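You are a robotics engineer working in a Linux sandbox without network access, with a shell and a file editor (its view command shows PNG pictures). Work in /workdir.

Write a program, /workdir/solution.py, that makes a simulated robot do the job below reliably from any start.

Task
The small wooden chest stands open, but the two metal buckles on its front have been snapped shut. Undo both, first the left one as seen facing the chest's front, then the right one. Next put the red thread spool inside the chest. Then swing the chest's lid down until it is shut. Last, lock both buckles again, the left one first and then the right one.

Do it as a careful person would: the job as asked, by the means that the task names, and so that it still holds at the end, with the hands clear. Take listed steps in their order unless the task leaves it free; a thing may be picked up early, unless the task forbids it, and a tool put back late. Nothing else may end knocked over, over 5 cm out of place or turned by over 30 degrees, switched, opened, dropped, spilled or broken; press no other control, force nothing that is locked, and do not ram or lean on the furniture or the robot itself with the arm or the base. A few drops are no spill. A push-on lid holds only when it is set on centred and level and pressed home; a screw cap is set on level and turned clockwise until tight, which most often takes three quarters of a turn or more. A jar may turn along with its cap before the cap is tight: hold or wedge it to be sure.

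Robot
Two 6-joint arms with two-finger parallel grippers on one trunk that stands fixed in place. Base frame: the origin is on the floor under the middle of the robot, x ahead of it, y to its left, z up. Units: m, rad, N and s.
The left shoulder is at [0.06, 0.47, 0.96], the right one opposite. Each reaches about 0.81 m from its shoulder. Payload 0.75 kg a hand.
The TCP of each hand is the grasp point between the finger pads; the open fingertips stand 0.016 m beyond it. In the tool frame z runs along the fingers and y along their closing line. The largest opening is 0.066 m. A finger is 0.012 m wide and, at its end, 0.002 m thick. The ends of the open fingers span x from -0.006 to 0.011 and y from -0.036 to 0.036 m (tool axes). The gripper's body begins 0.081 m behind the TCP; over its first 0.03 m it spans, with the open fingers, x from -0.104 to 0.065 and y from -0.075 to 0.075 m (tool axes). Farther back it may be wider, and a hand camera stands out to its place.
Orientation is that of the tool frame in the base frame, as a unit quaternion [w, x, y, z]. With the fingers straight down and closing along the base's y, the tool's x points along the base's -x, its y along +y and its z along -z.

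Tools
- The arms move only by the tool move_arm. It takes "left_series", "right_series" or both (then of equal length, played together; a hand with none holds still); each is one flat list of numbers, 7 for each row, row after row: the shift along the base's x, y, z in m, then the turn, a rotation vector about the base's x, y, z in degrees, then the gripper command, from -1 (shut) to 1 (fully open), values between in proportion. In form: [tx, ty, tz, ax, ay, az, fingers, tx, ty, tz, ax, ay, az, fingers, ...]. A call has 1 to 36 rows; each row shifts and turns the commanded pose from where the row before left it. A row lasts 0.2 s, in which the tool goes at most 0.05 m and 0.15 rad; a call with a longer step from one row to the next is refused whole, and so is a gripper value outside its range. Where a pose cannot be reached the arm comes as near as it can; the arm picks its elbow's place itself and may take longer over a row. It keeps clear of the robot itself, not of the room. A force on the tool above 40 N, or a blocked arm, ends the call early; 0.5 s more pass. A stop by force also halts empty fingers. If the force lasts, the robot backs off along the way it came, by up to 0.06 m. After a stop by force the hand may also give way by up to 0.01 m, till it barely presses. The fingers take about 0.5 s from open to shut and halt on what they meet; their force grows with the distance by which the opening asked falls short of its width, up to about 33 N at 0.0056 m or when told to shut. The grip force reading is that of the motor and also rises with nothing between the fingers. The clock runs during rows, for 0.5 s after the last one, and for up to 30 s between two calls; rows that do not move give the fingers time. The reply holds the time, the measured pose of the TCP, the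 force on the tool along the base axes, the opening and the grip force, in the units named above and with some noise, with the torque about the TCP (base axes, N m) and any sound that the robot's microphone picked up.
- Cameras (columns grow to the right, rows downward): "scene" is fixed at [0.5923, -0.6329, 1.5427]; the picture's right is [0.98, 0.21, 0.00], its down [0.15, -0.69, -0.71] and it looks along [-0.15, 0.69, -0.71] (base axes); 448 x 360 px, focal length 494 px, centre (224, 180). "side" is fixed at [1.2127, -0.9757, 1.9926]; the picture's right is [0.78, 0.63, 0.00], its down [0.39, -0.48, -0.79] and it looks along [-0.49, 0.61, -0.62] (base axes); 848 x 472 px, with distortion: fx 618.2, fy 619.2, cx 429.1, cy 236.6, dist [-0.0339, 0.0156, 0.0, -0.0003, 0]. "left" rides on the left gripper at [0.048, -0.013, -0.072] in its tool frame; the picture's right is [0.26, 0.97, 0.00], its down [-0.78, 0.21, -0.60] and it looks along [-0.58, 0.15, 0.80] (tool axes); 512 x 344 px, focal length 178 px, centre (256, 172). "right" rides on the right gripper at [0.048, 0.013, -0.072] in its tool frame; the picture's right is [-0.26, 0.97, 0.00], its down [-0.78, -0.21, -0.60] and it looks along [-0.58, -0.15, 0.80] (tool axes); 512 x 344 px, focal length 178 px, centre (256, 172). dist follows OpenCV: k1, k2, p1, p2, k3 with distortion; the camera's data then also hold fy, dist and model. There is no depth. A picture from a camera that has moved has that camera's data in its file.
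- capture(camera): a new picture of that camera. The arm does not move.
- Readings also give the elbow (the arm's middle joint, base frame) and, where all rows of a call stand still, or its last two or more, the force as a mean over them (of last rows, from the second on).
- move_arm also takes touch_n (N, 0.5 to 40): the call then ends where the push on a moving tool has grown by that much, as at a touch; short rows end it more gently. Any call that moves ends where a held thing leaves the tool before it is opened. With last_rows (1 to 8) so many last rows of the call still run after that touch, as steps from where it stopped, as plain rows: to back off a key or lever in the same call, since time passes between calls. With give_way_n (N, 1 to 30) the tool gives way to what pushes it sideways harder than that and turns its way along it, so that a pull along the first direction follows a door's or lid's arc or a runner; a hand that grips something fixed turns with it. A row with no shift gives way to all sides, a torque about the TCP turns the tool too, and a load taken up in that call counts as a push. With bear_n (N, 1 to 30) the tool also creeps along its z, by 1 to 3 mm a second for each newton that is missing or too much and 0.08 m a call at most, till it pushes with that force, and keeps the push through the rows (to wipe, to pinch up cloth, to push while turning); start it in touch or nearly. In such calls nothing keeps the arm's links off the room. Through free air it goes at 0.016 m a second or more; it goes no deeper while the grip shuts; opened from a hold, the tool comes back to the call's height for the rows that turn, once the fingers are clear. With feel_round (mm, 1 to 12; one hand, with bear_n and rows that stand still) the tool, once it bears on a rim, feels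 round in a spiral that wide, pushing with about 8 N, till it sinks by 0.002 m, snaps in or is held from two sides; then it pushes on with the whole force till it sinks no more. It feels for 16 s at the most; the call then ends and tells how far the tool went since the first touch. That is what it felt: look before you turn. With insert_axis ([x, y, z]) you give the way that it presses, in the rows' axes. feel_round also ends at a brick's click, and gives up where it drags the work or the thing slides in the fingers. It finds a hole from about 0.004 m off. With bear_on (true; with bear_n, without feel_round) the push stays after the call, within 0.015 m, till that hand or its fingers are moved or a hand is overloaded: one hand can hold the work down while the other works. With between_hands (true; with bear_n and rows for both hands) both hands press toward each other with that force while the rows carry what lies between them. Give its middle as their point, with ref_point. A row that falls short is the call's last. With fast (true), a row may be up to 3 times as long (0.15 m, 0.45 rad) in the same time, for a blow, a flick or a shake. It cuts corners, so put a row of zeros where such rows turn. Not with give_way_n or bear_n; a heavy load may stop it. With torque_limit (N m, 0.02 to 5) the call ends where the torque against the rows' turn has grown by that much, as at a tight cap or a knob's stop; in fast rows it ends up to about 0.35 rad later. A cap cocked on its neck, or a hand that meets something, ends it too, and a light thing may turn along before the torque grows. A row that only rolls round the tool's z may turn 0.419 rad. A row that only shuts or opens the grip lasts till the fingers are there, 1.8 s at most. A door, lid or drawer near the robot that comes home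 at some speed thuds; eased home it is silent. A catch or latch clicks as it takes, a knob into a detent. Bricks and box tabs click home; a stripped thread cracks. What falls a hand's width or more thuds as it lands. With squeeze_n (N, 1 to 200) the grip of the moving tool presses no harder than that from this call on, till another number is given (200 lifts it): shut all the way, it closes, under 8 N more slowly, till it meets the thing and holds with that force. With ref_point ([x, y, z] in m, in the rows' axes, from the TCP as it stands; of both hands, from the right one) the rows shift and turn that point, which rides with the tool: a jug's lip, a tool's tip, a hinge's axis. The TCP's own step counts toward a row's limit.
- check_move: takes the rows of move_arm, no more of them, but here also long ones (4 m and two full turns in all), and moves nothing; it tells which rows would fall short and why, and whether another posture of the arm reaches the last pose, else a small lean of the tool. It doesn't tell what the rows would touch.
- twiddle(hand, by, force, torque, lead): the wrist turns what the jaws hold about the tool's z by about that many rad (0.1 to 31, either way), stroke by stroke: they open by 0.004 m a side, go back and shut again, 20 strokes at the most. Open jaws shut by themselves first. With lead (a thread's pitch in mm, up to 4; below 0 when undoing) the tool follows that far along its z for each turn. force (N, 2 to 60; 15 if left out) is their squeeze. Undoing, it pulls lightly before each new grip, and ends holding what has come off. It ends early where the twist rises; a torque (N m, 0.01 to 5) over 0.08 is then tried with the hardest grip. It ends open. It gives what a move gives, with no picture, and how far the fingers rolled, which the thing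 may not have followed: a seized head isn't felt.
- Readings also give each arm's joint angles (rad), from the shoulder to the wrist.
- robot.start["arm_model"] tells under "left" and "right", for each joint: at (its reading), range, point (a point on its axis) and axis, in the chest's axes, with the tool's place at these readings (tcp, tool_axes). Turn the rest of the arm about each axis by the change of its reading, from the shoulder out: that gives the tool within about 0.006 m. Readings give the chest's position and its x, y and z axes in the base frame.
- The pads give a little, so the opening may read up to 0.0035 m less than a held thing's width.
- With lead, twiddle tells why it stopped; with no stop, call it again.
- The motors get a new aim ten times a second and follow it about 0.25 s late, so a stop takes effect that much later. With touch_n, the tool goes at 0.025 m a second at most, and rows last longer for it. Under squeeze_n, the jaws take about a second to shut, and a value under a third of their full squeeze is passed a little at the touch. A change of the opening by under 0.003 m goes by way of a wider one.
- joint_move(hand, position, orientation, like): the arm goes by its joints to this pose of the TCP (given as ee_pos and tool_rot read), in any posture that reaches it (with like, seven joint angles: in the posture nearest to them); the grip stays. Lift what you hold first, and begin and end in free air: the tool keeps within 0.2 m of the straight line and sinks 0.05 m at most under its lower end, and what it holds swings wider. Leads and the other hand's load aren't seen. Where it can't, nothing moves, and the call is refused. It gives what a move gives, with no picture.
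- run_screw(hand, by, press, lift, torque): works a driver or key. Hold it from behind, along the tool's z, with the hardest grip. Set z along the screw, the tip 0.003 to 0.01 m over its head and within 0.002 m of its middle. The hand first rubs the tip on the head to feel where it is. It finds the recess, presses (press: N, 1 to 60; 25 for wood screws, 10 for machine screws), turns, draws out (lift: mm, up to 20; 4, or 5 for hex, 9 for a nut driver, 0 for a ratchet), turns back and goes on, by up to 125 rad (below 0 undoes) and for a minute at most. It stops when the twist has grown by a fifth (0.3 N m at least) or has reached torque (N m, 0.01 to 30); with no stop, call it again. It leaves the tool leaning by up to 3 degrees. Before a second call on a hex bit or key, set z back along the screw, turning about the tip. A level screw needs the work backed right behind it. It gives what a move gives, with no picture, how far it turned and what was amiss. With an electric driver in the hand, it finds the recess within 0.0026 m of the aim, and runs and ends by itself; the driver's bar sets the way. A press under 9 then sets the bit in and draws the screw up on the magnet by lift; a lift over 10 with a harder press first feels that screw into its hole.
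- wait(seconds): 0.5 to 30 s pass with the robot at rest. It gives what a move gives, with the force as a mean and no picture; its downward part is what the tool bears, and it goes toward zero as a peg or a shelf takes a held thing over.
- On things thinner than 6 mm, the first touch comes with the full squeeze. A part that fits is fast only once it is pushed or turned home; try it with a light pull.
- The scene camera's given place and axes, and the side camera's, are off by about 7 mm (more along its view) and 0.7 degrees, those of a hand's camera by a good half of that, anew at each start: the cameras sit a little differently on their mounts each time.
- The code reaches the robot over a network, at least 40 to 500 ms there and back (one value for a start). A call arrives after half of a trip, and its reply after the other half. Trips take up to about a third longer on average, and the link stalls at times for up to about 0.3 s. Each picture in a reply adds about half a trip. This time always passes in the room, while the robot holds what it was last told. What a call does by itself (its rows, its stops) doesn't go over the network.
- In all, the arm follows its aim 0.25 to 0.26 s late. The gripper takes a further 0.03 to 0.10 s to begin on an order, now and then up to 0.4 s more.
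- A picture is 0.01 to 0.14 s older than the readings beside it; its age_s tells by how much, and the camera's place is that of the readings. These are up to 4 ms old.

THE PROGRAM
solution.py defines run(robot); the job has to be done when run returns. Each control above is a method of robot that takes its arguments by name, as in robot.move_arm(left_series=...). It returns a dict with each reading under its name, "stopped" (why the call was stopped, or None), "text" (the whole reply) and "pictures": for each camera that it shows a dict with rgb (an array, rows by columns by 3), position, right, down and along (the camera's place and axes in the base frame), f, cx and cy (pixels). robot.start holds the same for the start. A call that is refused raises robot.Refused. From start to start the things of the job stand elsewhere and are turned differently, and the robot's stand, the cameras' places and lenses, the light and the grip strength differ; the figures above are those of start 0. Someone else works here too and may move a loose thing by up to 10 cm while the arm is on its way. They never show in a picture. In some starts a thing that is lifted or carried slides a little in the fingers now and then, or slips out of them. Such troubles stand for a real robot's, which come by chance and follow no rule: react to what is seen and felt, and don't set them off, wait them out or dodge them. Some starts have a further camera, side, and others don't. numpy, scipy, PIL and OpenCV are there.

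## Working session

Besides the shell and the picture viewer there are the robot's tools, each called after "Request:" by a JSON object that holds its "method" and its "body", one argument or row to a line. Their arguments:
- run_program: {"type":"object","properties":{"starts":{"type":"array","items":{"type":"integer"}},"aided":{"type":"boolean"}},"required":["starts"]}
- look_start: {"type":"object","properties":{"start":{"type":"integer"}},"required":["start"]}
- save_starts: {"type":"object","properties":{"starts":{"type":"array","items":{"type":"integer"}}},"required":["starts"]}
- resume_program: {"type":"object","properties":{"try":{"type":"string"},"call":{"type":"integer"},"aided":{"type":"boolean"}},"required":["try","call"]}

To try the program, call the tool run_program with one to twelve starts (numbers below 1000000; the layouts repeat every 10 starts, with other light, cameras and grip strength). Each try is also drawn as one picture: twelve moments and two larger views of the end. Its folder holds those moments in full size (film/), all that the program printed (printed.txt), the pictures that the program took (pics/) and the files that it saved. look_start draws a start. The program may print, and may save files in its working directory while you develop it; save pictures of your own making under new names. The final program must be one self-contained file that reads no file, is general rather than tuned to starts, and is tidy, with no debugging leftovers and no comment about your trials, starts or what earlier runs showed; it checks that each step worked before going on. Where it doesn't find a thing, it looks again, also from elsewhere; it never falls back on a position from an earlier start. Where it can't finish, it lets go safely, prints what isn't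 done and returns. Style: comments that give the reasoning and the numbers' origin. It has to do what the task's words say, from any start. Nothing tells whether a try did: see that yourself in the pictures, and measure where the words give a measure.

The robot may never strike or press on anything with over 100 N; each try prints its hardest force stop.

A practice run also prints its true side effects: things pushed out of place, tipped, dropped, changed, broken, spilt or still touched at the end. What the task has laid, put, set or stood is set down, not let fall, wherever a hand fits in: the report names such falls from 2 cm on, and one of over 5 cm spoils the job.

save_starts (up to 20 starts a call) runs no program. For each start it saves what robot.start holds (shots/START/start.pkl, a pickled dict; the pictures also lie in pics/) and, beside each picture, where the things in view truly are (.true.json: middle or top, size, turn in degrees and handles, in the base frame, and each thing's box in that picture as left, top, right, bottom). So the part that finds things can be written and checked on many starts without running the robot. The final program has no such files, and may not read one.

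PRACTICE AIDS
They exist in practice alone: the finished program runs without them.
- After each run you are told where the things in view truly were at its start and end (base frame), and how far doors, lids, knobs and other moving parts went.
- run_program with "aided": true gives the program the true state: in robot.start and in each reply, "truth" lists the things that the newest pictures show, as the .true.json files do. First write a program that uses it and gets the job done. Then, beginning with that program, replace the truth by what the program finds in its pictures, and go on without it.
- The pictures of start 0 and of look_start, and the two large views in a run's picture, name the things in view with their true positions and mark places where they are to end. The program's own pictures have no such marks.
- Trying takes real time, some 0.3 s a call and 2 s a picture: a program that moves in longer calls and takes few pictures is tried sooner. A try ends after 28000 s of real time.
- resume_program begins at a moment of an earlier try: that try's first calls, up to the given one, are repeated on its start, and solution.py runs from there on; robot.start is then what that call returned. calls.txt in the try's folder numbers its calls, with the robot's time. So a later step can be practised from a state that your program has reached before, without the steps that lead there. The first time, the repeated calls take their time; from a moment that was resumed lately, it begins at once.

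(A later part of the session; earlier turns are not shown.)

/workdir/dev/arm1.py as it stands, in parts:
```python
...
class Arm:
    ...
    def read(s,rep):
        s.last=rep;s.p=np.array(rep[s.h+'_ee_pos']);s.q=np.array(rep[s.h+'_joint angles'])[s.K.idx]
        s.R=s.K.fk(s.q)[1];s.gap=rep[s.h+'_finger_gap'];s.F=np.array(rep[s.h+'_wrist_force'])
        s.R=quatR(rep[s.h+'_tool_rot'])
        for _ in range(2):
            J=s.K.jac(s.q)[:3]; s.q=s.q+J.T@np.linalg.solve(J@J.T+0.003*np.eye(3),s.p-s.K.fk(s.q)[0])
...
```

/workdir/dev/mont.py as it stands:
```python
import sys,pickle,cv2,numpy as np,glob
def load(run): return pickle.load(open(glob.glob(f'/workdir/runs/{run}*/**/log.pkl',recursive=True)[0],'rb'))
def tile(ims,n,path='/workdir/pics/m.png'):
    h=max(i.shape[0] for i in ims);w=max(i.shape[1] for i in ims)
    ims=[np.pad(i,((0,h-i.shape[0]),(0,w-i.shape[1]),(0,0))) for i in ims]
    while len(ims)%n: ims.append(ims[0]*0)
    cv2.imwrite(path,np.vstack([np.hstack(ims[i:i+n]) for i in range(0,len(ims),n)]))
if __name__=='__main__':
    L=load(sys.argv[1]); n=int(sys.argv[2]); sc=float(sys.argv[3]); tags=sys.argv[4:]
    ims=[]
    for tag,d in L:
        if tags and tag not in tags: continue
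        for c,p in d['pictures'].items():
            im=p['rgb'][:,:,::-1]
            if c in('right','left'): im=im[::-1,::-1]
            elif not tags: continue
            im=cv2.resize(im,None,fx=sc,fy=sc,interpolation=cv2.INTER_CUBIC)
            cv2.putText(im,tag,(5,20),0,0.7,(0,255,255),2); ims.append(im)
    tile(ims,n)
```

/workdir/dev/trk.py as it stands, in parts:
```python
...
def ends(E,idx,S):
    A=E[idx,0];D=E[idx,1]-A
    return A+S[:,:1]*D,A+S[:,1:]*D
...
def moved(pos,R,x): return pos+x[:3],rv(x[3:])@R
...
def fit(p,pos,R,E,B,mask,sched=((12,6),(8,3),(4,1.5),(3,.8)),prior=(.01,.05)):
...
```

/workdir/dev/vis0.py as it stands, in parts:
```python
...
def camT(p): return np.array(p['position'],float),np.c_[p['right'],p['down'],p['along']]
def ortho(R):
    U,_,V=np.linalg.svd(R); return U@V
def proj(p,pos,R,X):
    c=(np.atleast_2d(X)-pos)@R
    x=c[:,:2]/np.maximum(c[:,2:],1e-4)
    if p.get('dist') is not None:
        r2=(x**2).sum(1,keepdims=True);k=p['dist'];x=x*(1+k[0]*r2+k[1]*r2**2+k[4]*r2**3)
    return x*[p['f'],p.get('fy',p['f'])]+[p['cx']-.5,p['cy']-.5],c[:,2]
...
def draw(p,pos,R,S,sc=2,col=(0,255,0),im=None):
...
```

View /workdir/pics/m.png

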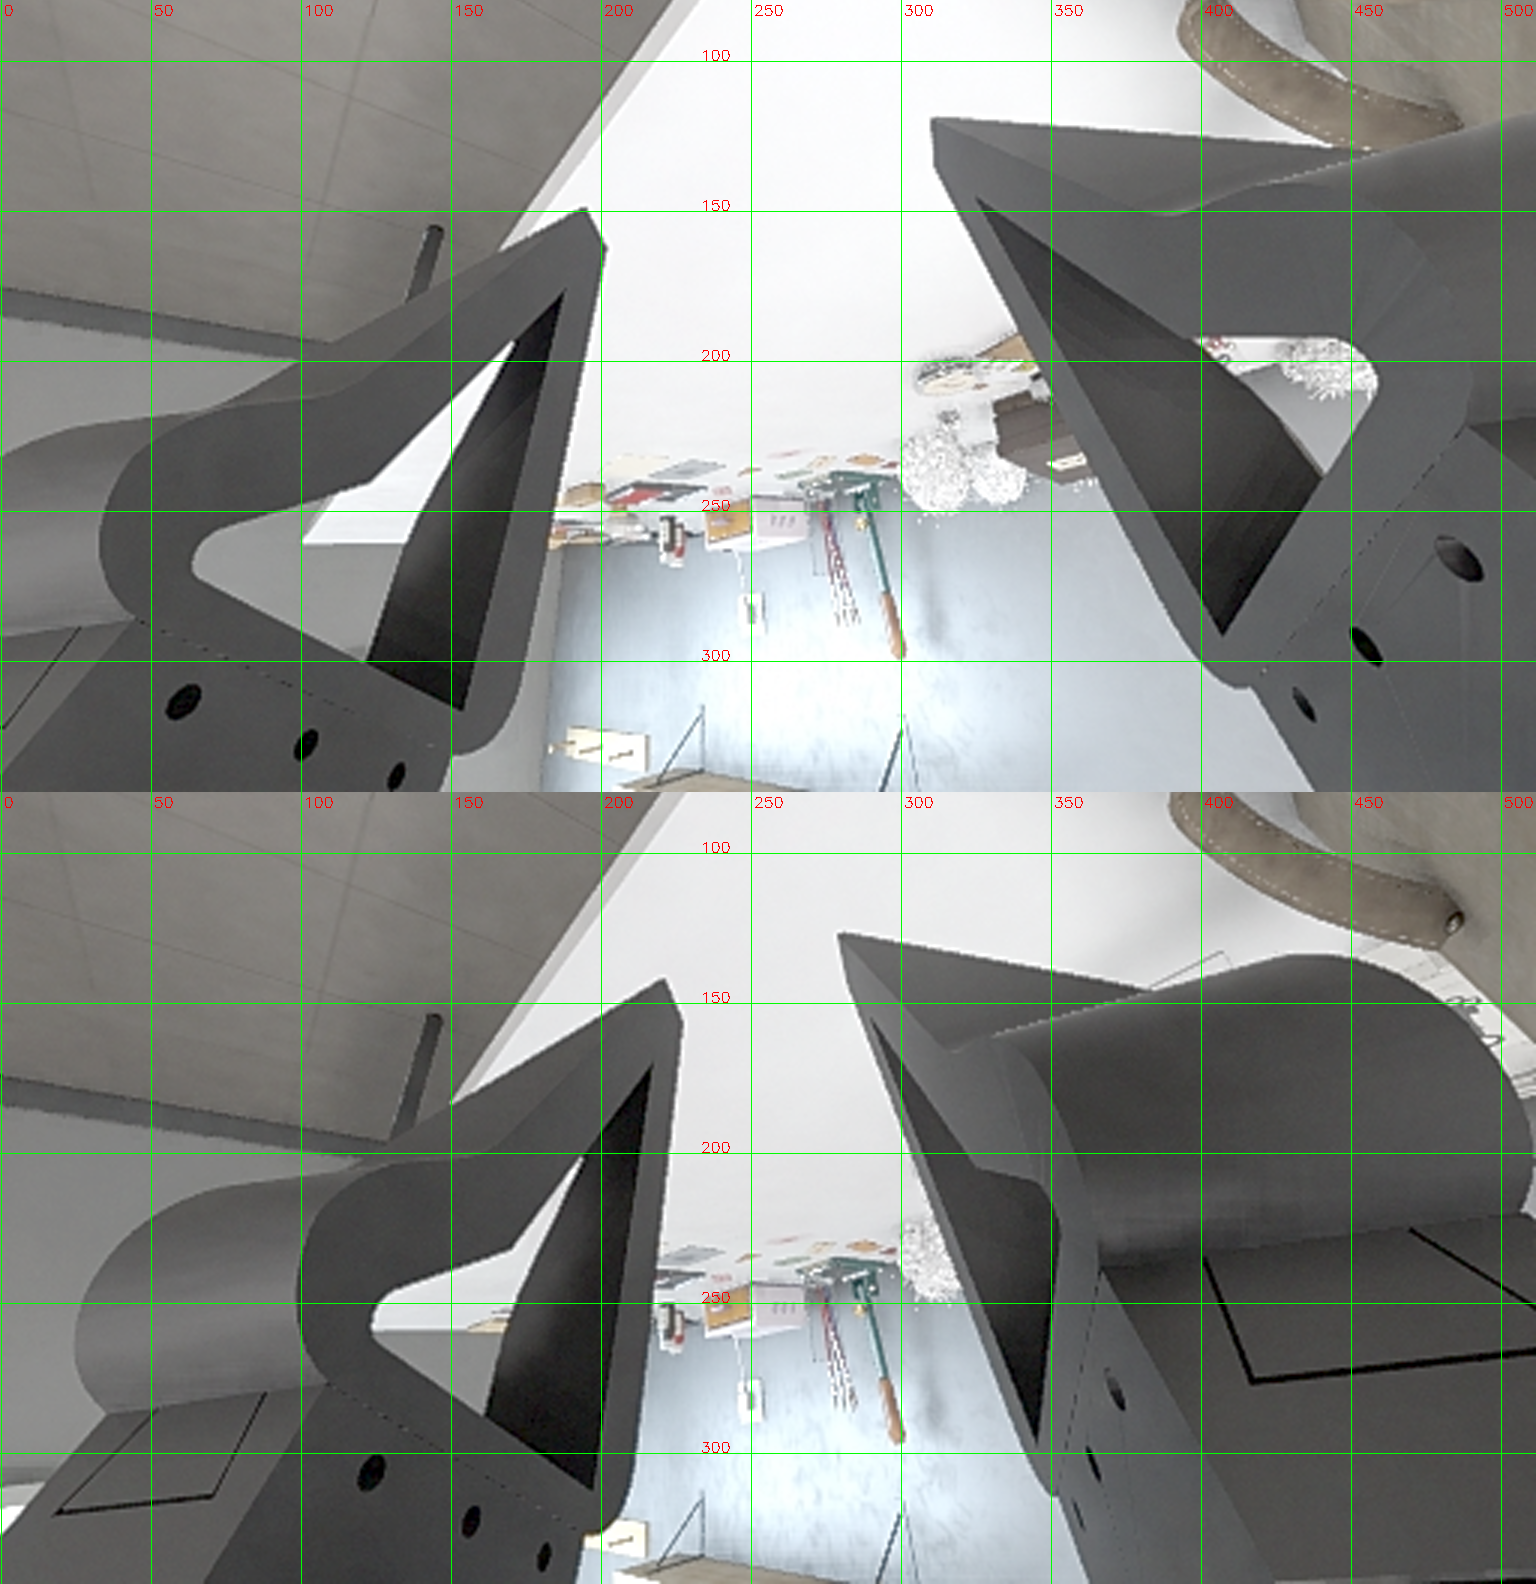

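```bash
cd /workdir/dev && cat > g1.py <<'EOF'
from mont import *
from trk import *
np.set_printoptions(precision=1,suppress=True,linewidth=180)
L=dict(load('006'))
def quatR(q): return Rot.from_quat([q[1],q[2],q[3],q[0]]).as_matrix()
d=L['f1'];p=d['pictures']['right'];pos,R=camT(p);Rt=quatR(d['right_tool_rot']);c=Rt.T@(pos-d['right_ee_pos']);Rc=Rt.T@R
print(c*1000,Rc*1000)
pts=dict(A=[(587,207),(931,118),(666,979),(838,933)],B=[(607,248),(934,167),(683,1021),(848,987)],H1=[(564,288),(975,197),(652,1062),(872,1015)],H2=[(463,711),(1224,636),(594,1492),(1037,1445)],
 U=[(518,683),(1180,645),(633,1470),(1037,1475)],K=[(335,392),(1165,215),(478,1155),(950,1050)],Bu=[(100,540),(1473,390),(297,1300),(1100,1240)],J=[(135,620),(1465,425),(328,1383),(1100,1270)])
for k,v in pts.items():
    px=np.array([((x-1)/3,((y%792 if y>=792 else y)-1)/3+80) for x,y in v])
    def f(X):
        Y=np.array([(X[0],s*(X[1]+g/2),X[2]) for g in(.0659,.0332) for s in(-1,1)]);return (proj(p,c,Rc,Y)[0]-px).ravel()
    r=least_squares(f,[0,0,0]);print(k,r.x*1000,r.fun)
    def f(X):
        Y=np.array([(X[0],X[3]+s*(X[1]+g/2),X[2]) for g in(.0659,.0332) for s in(-1,1)]);return (proj(p,c,Rc,Y)[0]-px).ravel()
    r=least_squares(f,[0,0,0,0]);print('    ',k,r.x*1000,r.fun)
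EOF
python3 g1.py
```

```text
[ 48.   13.3 -72.3] [[-256.6 -774.6 -578. ]
 [ 966.4 -206.9 -152. ]
 [  -1.8 -597.7  801.7]]
A [ 9.1 -0.7 16.1] [-0.3 -0.6  0.6  0.4  0.5 -0.7  0.   0.6]
     A [ 8.2 -0.1 18.2 -0.4] [-0.2 -0.6  0.1  0.5 -0.1 -0.5  0.2  0.5]
B [-0.  -1.  14.9] [-0.1 -0.2  1.   1.1  0.7  0.  -0.6 -1.2]
     B [-1.5 -0.2 17.7 -0.6] [-0.  -0.2  0.3  1.2  0.   0.2 -0.3 -1.2]
H1 [ 2.8  1.3 -1.2] [ 0.1  0.5  1.2  0.   0.8 -0.2 -0.6 -0.6]
     H1 [ 1.1  2.3  1.5 -0.7] [ 0.3  0.5  0.2  0.2 -0.2  0.  -0.3 -0.7]
H2 [-15.8   6.3 -53.3] [-0.2 -0.5  0.4  0.5  0.4 -1.  -0.   0.7]
     H2 [-16.5   6.6 -53.1  -0.2] [-0.1 -0.5 -0.   0.5 -0.  -1.   0.1  0.7]
U [-28.1   7.5 -49.6] [ 1.4  6.8  2.2 -1.5  1.3  4.9 -2.2 -9.2]
     U [-31.8   9.1 -48.6  -0.9] [ 1.5  6.9  0.5 -1.2 -0.3  5.1 -1.5 -9.2]
K [ 20.5   4.5 -37.4] [-0.5 -0.9  1.6  0.4  1.6 -1.6 -0.2  1.2]
     K [ 19.6   5.5 -36.3  -0.6] [-0.5 -0.9 -0.   0.7  0.  -1.2  0.4  1.1]
Bu [ 22.9   6.8 -55.4] [ 2.4 11.8  0.7 -9.2  3.7 12.1 -2.5 -8.7]
     Bu [ 22.3   7.7 -55.   -0.5] [ 2.1 11.9 -1.3 -8.8  1.7 12.4 -1.5 -8.8]
J [ 19.6   6.9 -56.6] [-0.3 -1.7  1.3  1.1  1.3 -1.2 -0.4  0.7]
     J [ 19.2   7.4 -56.4  -0.3] [-0.5 -1.6  0.1  1.3  0.1 -1.   0.2  0.6]
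```

```bash
cd /workdir/dev && cat > g2.py <<'EOF'
from mont import *
from trk import *
from scipy.sparse import lil_matrix
np.set_printoptions(precision=1,suppress=True,linewidth=180)
def quatR(q): return Rot.from_quat([q[1],q[2],q[3],q[0]]).as_matrix()
def nominal(d,h):
    p=d['pictures'][h];pos,R=camT(p);Rt=quatR(d[h+'_tool_rot']);return Rt.T@(pos-d[h+'_ee_pos']),ortho(Rt.T@R)
def fmodel(x,gap):
    A,B,U,O1,O2,H1,H2,H3=x.reshape(-1,3);E=[]
    for s in(-1,1):
        f=lambda X:np.array([X[0],s*(X[1]+gap/2),X[2]])
        for a,b,br in((A,B,(0,0,0)),(B,U,(0,0,0)),(O1,O2,(0,0,0)),(H1,H2,(-1,0,0)),(H1,H3,(1,0,0))): E.append((f(a),f(b),br))
    return np.array(E)
x0=np.array([[8.8,-.4,16.5],[-.5,-.6,16],[-22,5,-40],[8.6,.8,16],[13,12,-10],[2.5,1.6,-.5],[-15.8,6.3,-53],[5,3,-14]]).ravel()/1000
views=[]
for t,d in load('006'):
    if t in('f1','f0.5','f0','f-0.5'): views.append(('r0',d['pictures']['right'],d['right_finger_gap'],*nominal(d,'right')))
for i in range(1,20):
    d=pickle.load(open(f'../shots/{i}/start.pkl','rb'))
    for h in('right','left'): views.append((h[0]+str(i),d['pictures'][h],d[h+'_finger_gap'],*nominal(d,h)))
print(views[4][3:],views[5][3:])
mask=np.zeros((344,512),bool)
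if __name__=='__main__':
  p=views[0][1]
  # initial outer edge from clicked points
  def f(y):
    r=[]
    for g,s,pts in((.0659,-1,[(587,207),(230,398)]),(.0659,1,[(931,118),(1378,152)]),(.0332,-1,[(666,979),(360,1160)]),(.0332,1,[(838,933),(1150,991)])):
        a,b=proj(p,*views[0][3:],np.array([(y[0],s*(y[1]+g/2),.016),(y[2],s*(y[3]+g/2),-.02)]))[0];n=np.array([a[1]-b[1],b[0]-a[0]]);n/=np.linalg.norm(n)
        r+=[(np.array(((x-1)/3,(yy%792-1)/3+80))-a)@n for x,yy in pts]
    return r
  r=least_squares(f,[.008,.001,.015,.015]);print(r.x*1000,r.fun);x0[9:15]=[r.x[0],r.x[1],.016,r.x[2],r.x[3],-.02]
  x=x0.copy();names=sorted({v[0] for v in views});dx={}
  for rnd in range(4):
    Is=[]
    for nme,p,g,c,Rc in views:
        E=fmodel(x,g)
        if rnd==0:
            best=None
            for k in range(14):
                d0=np.r_[np.random.default_rng(k).normal(size=3)*.003*(k>0),0,0,0]
                ps,Rr,I=fit(p,*moved(c,Rc,d0),E,[],mask,((10,5),(6,2.5),(3,1)),(.004,.007))
                if best is None or I['score']>best[2]['score']: best=(ps,Rr,I)
            ps,Rr,I=best
            if nme not in dx: dx[nme]=np.r_[ps-c,Rot.from_matrix(Rr@Rc.T).as_rotvec()]
        else: ps,Rr,I=fit(p,*moved(c,Rc,dx[nme]),E,[],mask,((4,1.5),(3,1)),(.004,.007))
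        Is.append(I)
    def res(y):
        r=[]
        for (nme,p,g,c,Rc),I in zip(views,Is):
            E=fmodel(y[:24],g);ps,Rr=moved(c,Rc,y[24+6*names.index(nme):][:6]);A,Bq=ends(E,I['idx'],I['S'])
            e=(((proj(p,ps,Rr,A)[0]+proj(p,ps,Rr,Bq)[0])/2-I['pt'])*I['n']).sum(1)*np.sqrt(np.minimum(1,I['w']*5))*(2 if nme=='r0' else 1)
            r.append(np.sign(e)*np.sqrt(np.log1p(e**2/.25)))
        r.append((y[:24]-x0)/np.array([.01,.01,.01]*2+[.01,.01,.0001]*6));r.append((y[24:].reshape(-1,6)/np.repeat([.002,.004],3)).ravel())
        return np.concatenate(r)
    y0=np.r_[x,np.concatenate([dx[n] for n in names])]
    n=sum(len(I['w']) for I in Is);Sp=lil_matrix((n+len(y0),len(y0)));Sp[:n,:24]=1;k=0
    for v,I in zip(views,Is): j=24+6*names.index(v[0]);Sp[k:k+len(I['w']),j:j+6]=1;k+=len(I['w'])
    for j in range(len(y0)): Sp[n+j,j]=1
    r=least_squares(res,y0,jac_sparsity=Sp,x_scale='jac',max_nfev=30);x=r.x[:24];dx={n:r.x[24+6*i:][:6] for i,n in enumerate(names)}
    print((x.reshape(-1,3)*1000).round(1).tolist(),np.median(np.abs(r.fun[:n])))
  for v,I in zip(views,Is): print(v[0],round(I['score'],2),dx[v[0]][:3]*1000,np.degrees(dx[v[0]][3:]))
  D=np.array(list(dx.values()));print(D.mean(0)*1000,D.std(0)*1000)
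  tile([draw(v[1],*moved(v[3],v[4],dx[v[0]]),fmodel(x,v[2])[:,:2],1) for v in views[:12]],4)
EOF
time python3 g2.py
```

```text
(array([ 0. ,  0. , -0.1]), array([[-0.3, -0.8, -0.6],
       [ 1. , -0.2, -0.2],
       [ 0. , -0.6,  0.8]])) (array([ 0. , -0. , -0.1]), array([[ 0.3, -0.8, -0.6],
       [ 1. ,  0.2,  0.2],
       [ 0. , -0.6,  0.8]]))
[ 8.1  2.3 16.  17.4] [-0.1 -0.2 -0.3 -0.2 -0.1  0.1  0.1  0.1]
[[13.2, 0.0, 16.8], [-2.2, -0.1, 17.6], [-23.1, 5.8, -40.0], [7.2, 4.1, 16.0], [14.4, 20.1, -20.0], [1.3, 1.8, -0.5], [-17.8, 7.1, -53.0], [3.3, 3.9, -14.0]] 0.20615818556118787
[[3.3, -0.1, 17.0], [-2.3, -0.0, 17.2], [-23.0, 5.8, -40.0], [7.3, 3.8, 16.0], [14.4, 19.8, -20.0], [1.3, 1.8, -0.5], [-17.7, 7.1, -53.0], [3.3, 3.9, -14.0]] 0.20106742513078243
[[5.0, -0.2, 16.8], [-2.5, 0.0, 16.8], [-23.0, 5.8, -40.0], [7.2, 4.0, 16.0], [14.4, 19.9, -20.0], [1.3, 1.8, -0.5], [-17.7, 7.1, -53.0], [3.2, 3.9, -14.0]] 0.19822510109953093
[[6.0, -0.1, 15.1], [-1.8, -0.2, 18.6], [-23.0, 5.7, -40.0], [7.2, 4.0, 16.0], [14.4, 20.0, -20.0], [1.3, 1.8, -0.5], [-17.7, 7.1, -53.0], [3.2, 3.9, -14.0]] 0.19618376725354017
r0 0.95 [-0.5  0.3 -2.5] [-0.2  0.1 -0. ]
r0 0.95 [-0.5  0.3 -2.5] [-0.2  0.1 -0. ]
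r0 0.98 [-0.5  0.3 -2.5] [-0.2  0.1 -0. ]
r0 0.91 [-0.5  0.3 -2.5] [-0.2  0.1 -0. ]
r1 0.77 [ 3.4 -0.7  2.6] [-0.1 -0.   0.2]
l1 0.71 [ 1.5  1.4 -4.9] [-0.3 -0.1  0.3]
r2 0.89 [0.7 0.7 0.4] [ 0.  -0.   0.1]
l2 0.72 [-0.6  1.7  2.6] [-0.2 -0.1 -0.2]
r3 0.85 [-0.3 -0.4 -2.3] [-0.4 -0.2  0.3]
l3 0.79 [-1.1  0.2  5.4] [-0.2  0.   0.3]
r4 0.81 [-2.9 -4.5  7. ] [ 0.3 -0.2  0.1]
l4 0.8 [-0.3  2.2  2. ] [-0.2  0.3 -0.1]
r5 0.8 [-0.5 -3.2  4.2] [-0.2  0.4  0.1]
l5 0.76 [-1.6 -2.7  1.7] [0.  0.2 0.1]
r6 0.76 [ 0.1 -2.3  0.1] [ 0.  -0.2  0.4]
l6 0.74 [-3.8 -3.2 -3.7] [-0.2  0.1 -0.6]
r7 0.82 [-3.4  2.   7.5] [-0.3  0.2  0.3]
l7 0.84 [-1.3 -1.5  3.1] [ 0.1  0.1 -0. ]
r8 0.79 [-5.   2.3  0.8] [-0.1  0.1  0.6]
l8 0.76 [-4.1  0.9 -2.7] [ 0.1 -0.1 -0. ]
r9 0.57 [-2.7 -1.3 -3.3] [-0.  -0.2  0.2]
l9 0.67 [ 8.1 -6.2 -6.8] [ 0.   0.1 -0.2]
r10 0.81 [ 1.1 -0.8 -3.4] [-0. -0.  0.]
l10 0.78 [ 1.6 -4.7 -1. ] [ 0.1 -0.1  0.5]
r11 0.73 [-6.1 -3.6  1. ] [ 0.3 -0.2 -0.1]
l11 0.7 [-1.3  1.5  4.4] [ 0.1 -0.   0.1]
r12 0.77 [ 0.4 -4.   0.5] [0.1 0.  0. ]
l12 0.59 [4.7 1.2 0.2] [-0.1 -0.1  0.2]
r13 0.77 [ 7.4  0.9 -4.9] [0.2 0.2 0.2]
l13 0.7 [2.6 0.1 4.2] [-0.2  0.   0.5]
r14 0.76 [ 2.3 -0.6 -0.7] [-0.1 -0.1 -0.1]
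l14 0.8 [-0.7 -0.9 -5.3] [ 0.1 -0.  -0. ]
r15 0.8 [-0.4  2.6 -2.4] [ 0.   0.3 -0.1]
l15 0.73 [  6.3  -7.  -11.8] [-0.1 -0.  -0.1]
r16 0.91 [ 1.5 -2.6 -4.1] [-0.2 -0.3 -0.2]
l16 0.8 [ 2.2  0.6 -0.5] [ 0.2 -0.1  0.1]
r17 0.84 [-2.3  0.3 -1.1] [0.  0.1 0.2]
l17 0.72 [-2.8  2.   0.3] [-0.  -0.3  0. ]
r18 0.85 [-1.3 -3.  -0.6] [-0.2 -0.4 -0.2]
l18 0.81 [-0.3  3.7 -0.6] [-0.2  0.3  0.2]
r19 0.52 [-3.4 -4.7 -3.6] [0.1 0.  0.1]
l19 0.57 [3.1 3.2 3.1] [-0.2  0.2  0.6]
[ 0.  -0.8 -0.4 -0.9 -0.1  1.6] [3.1 2.6 3.9 2.9 3.  4.2]
real	1m25.744s
user	1m22.836s
sys	0m1.985s
```

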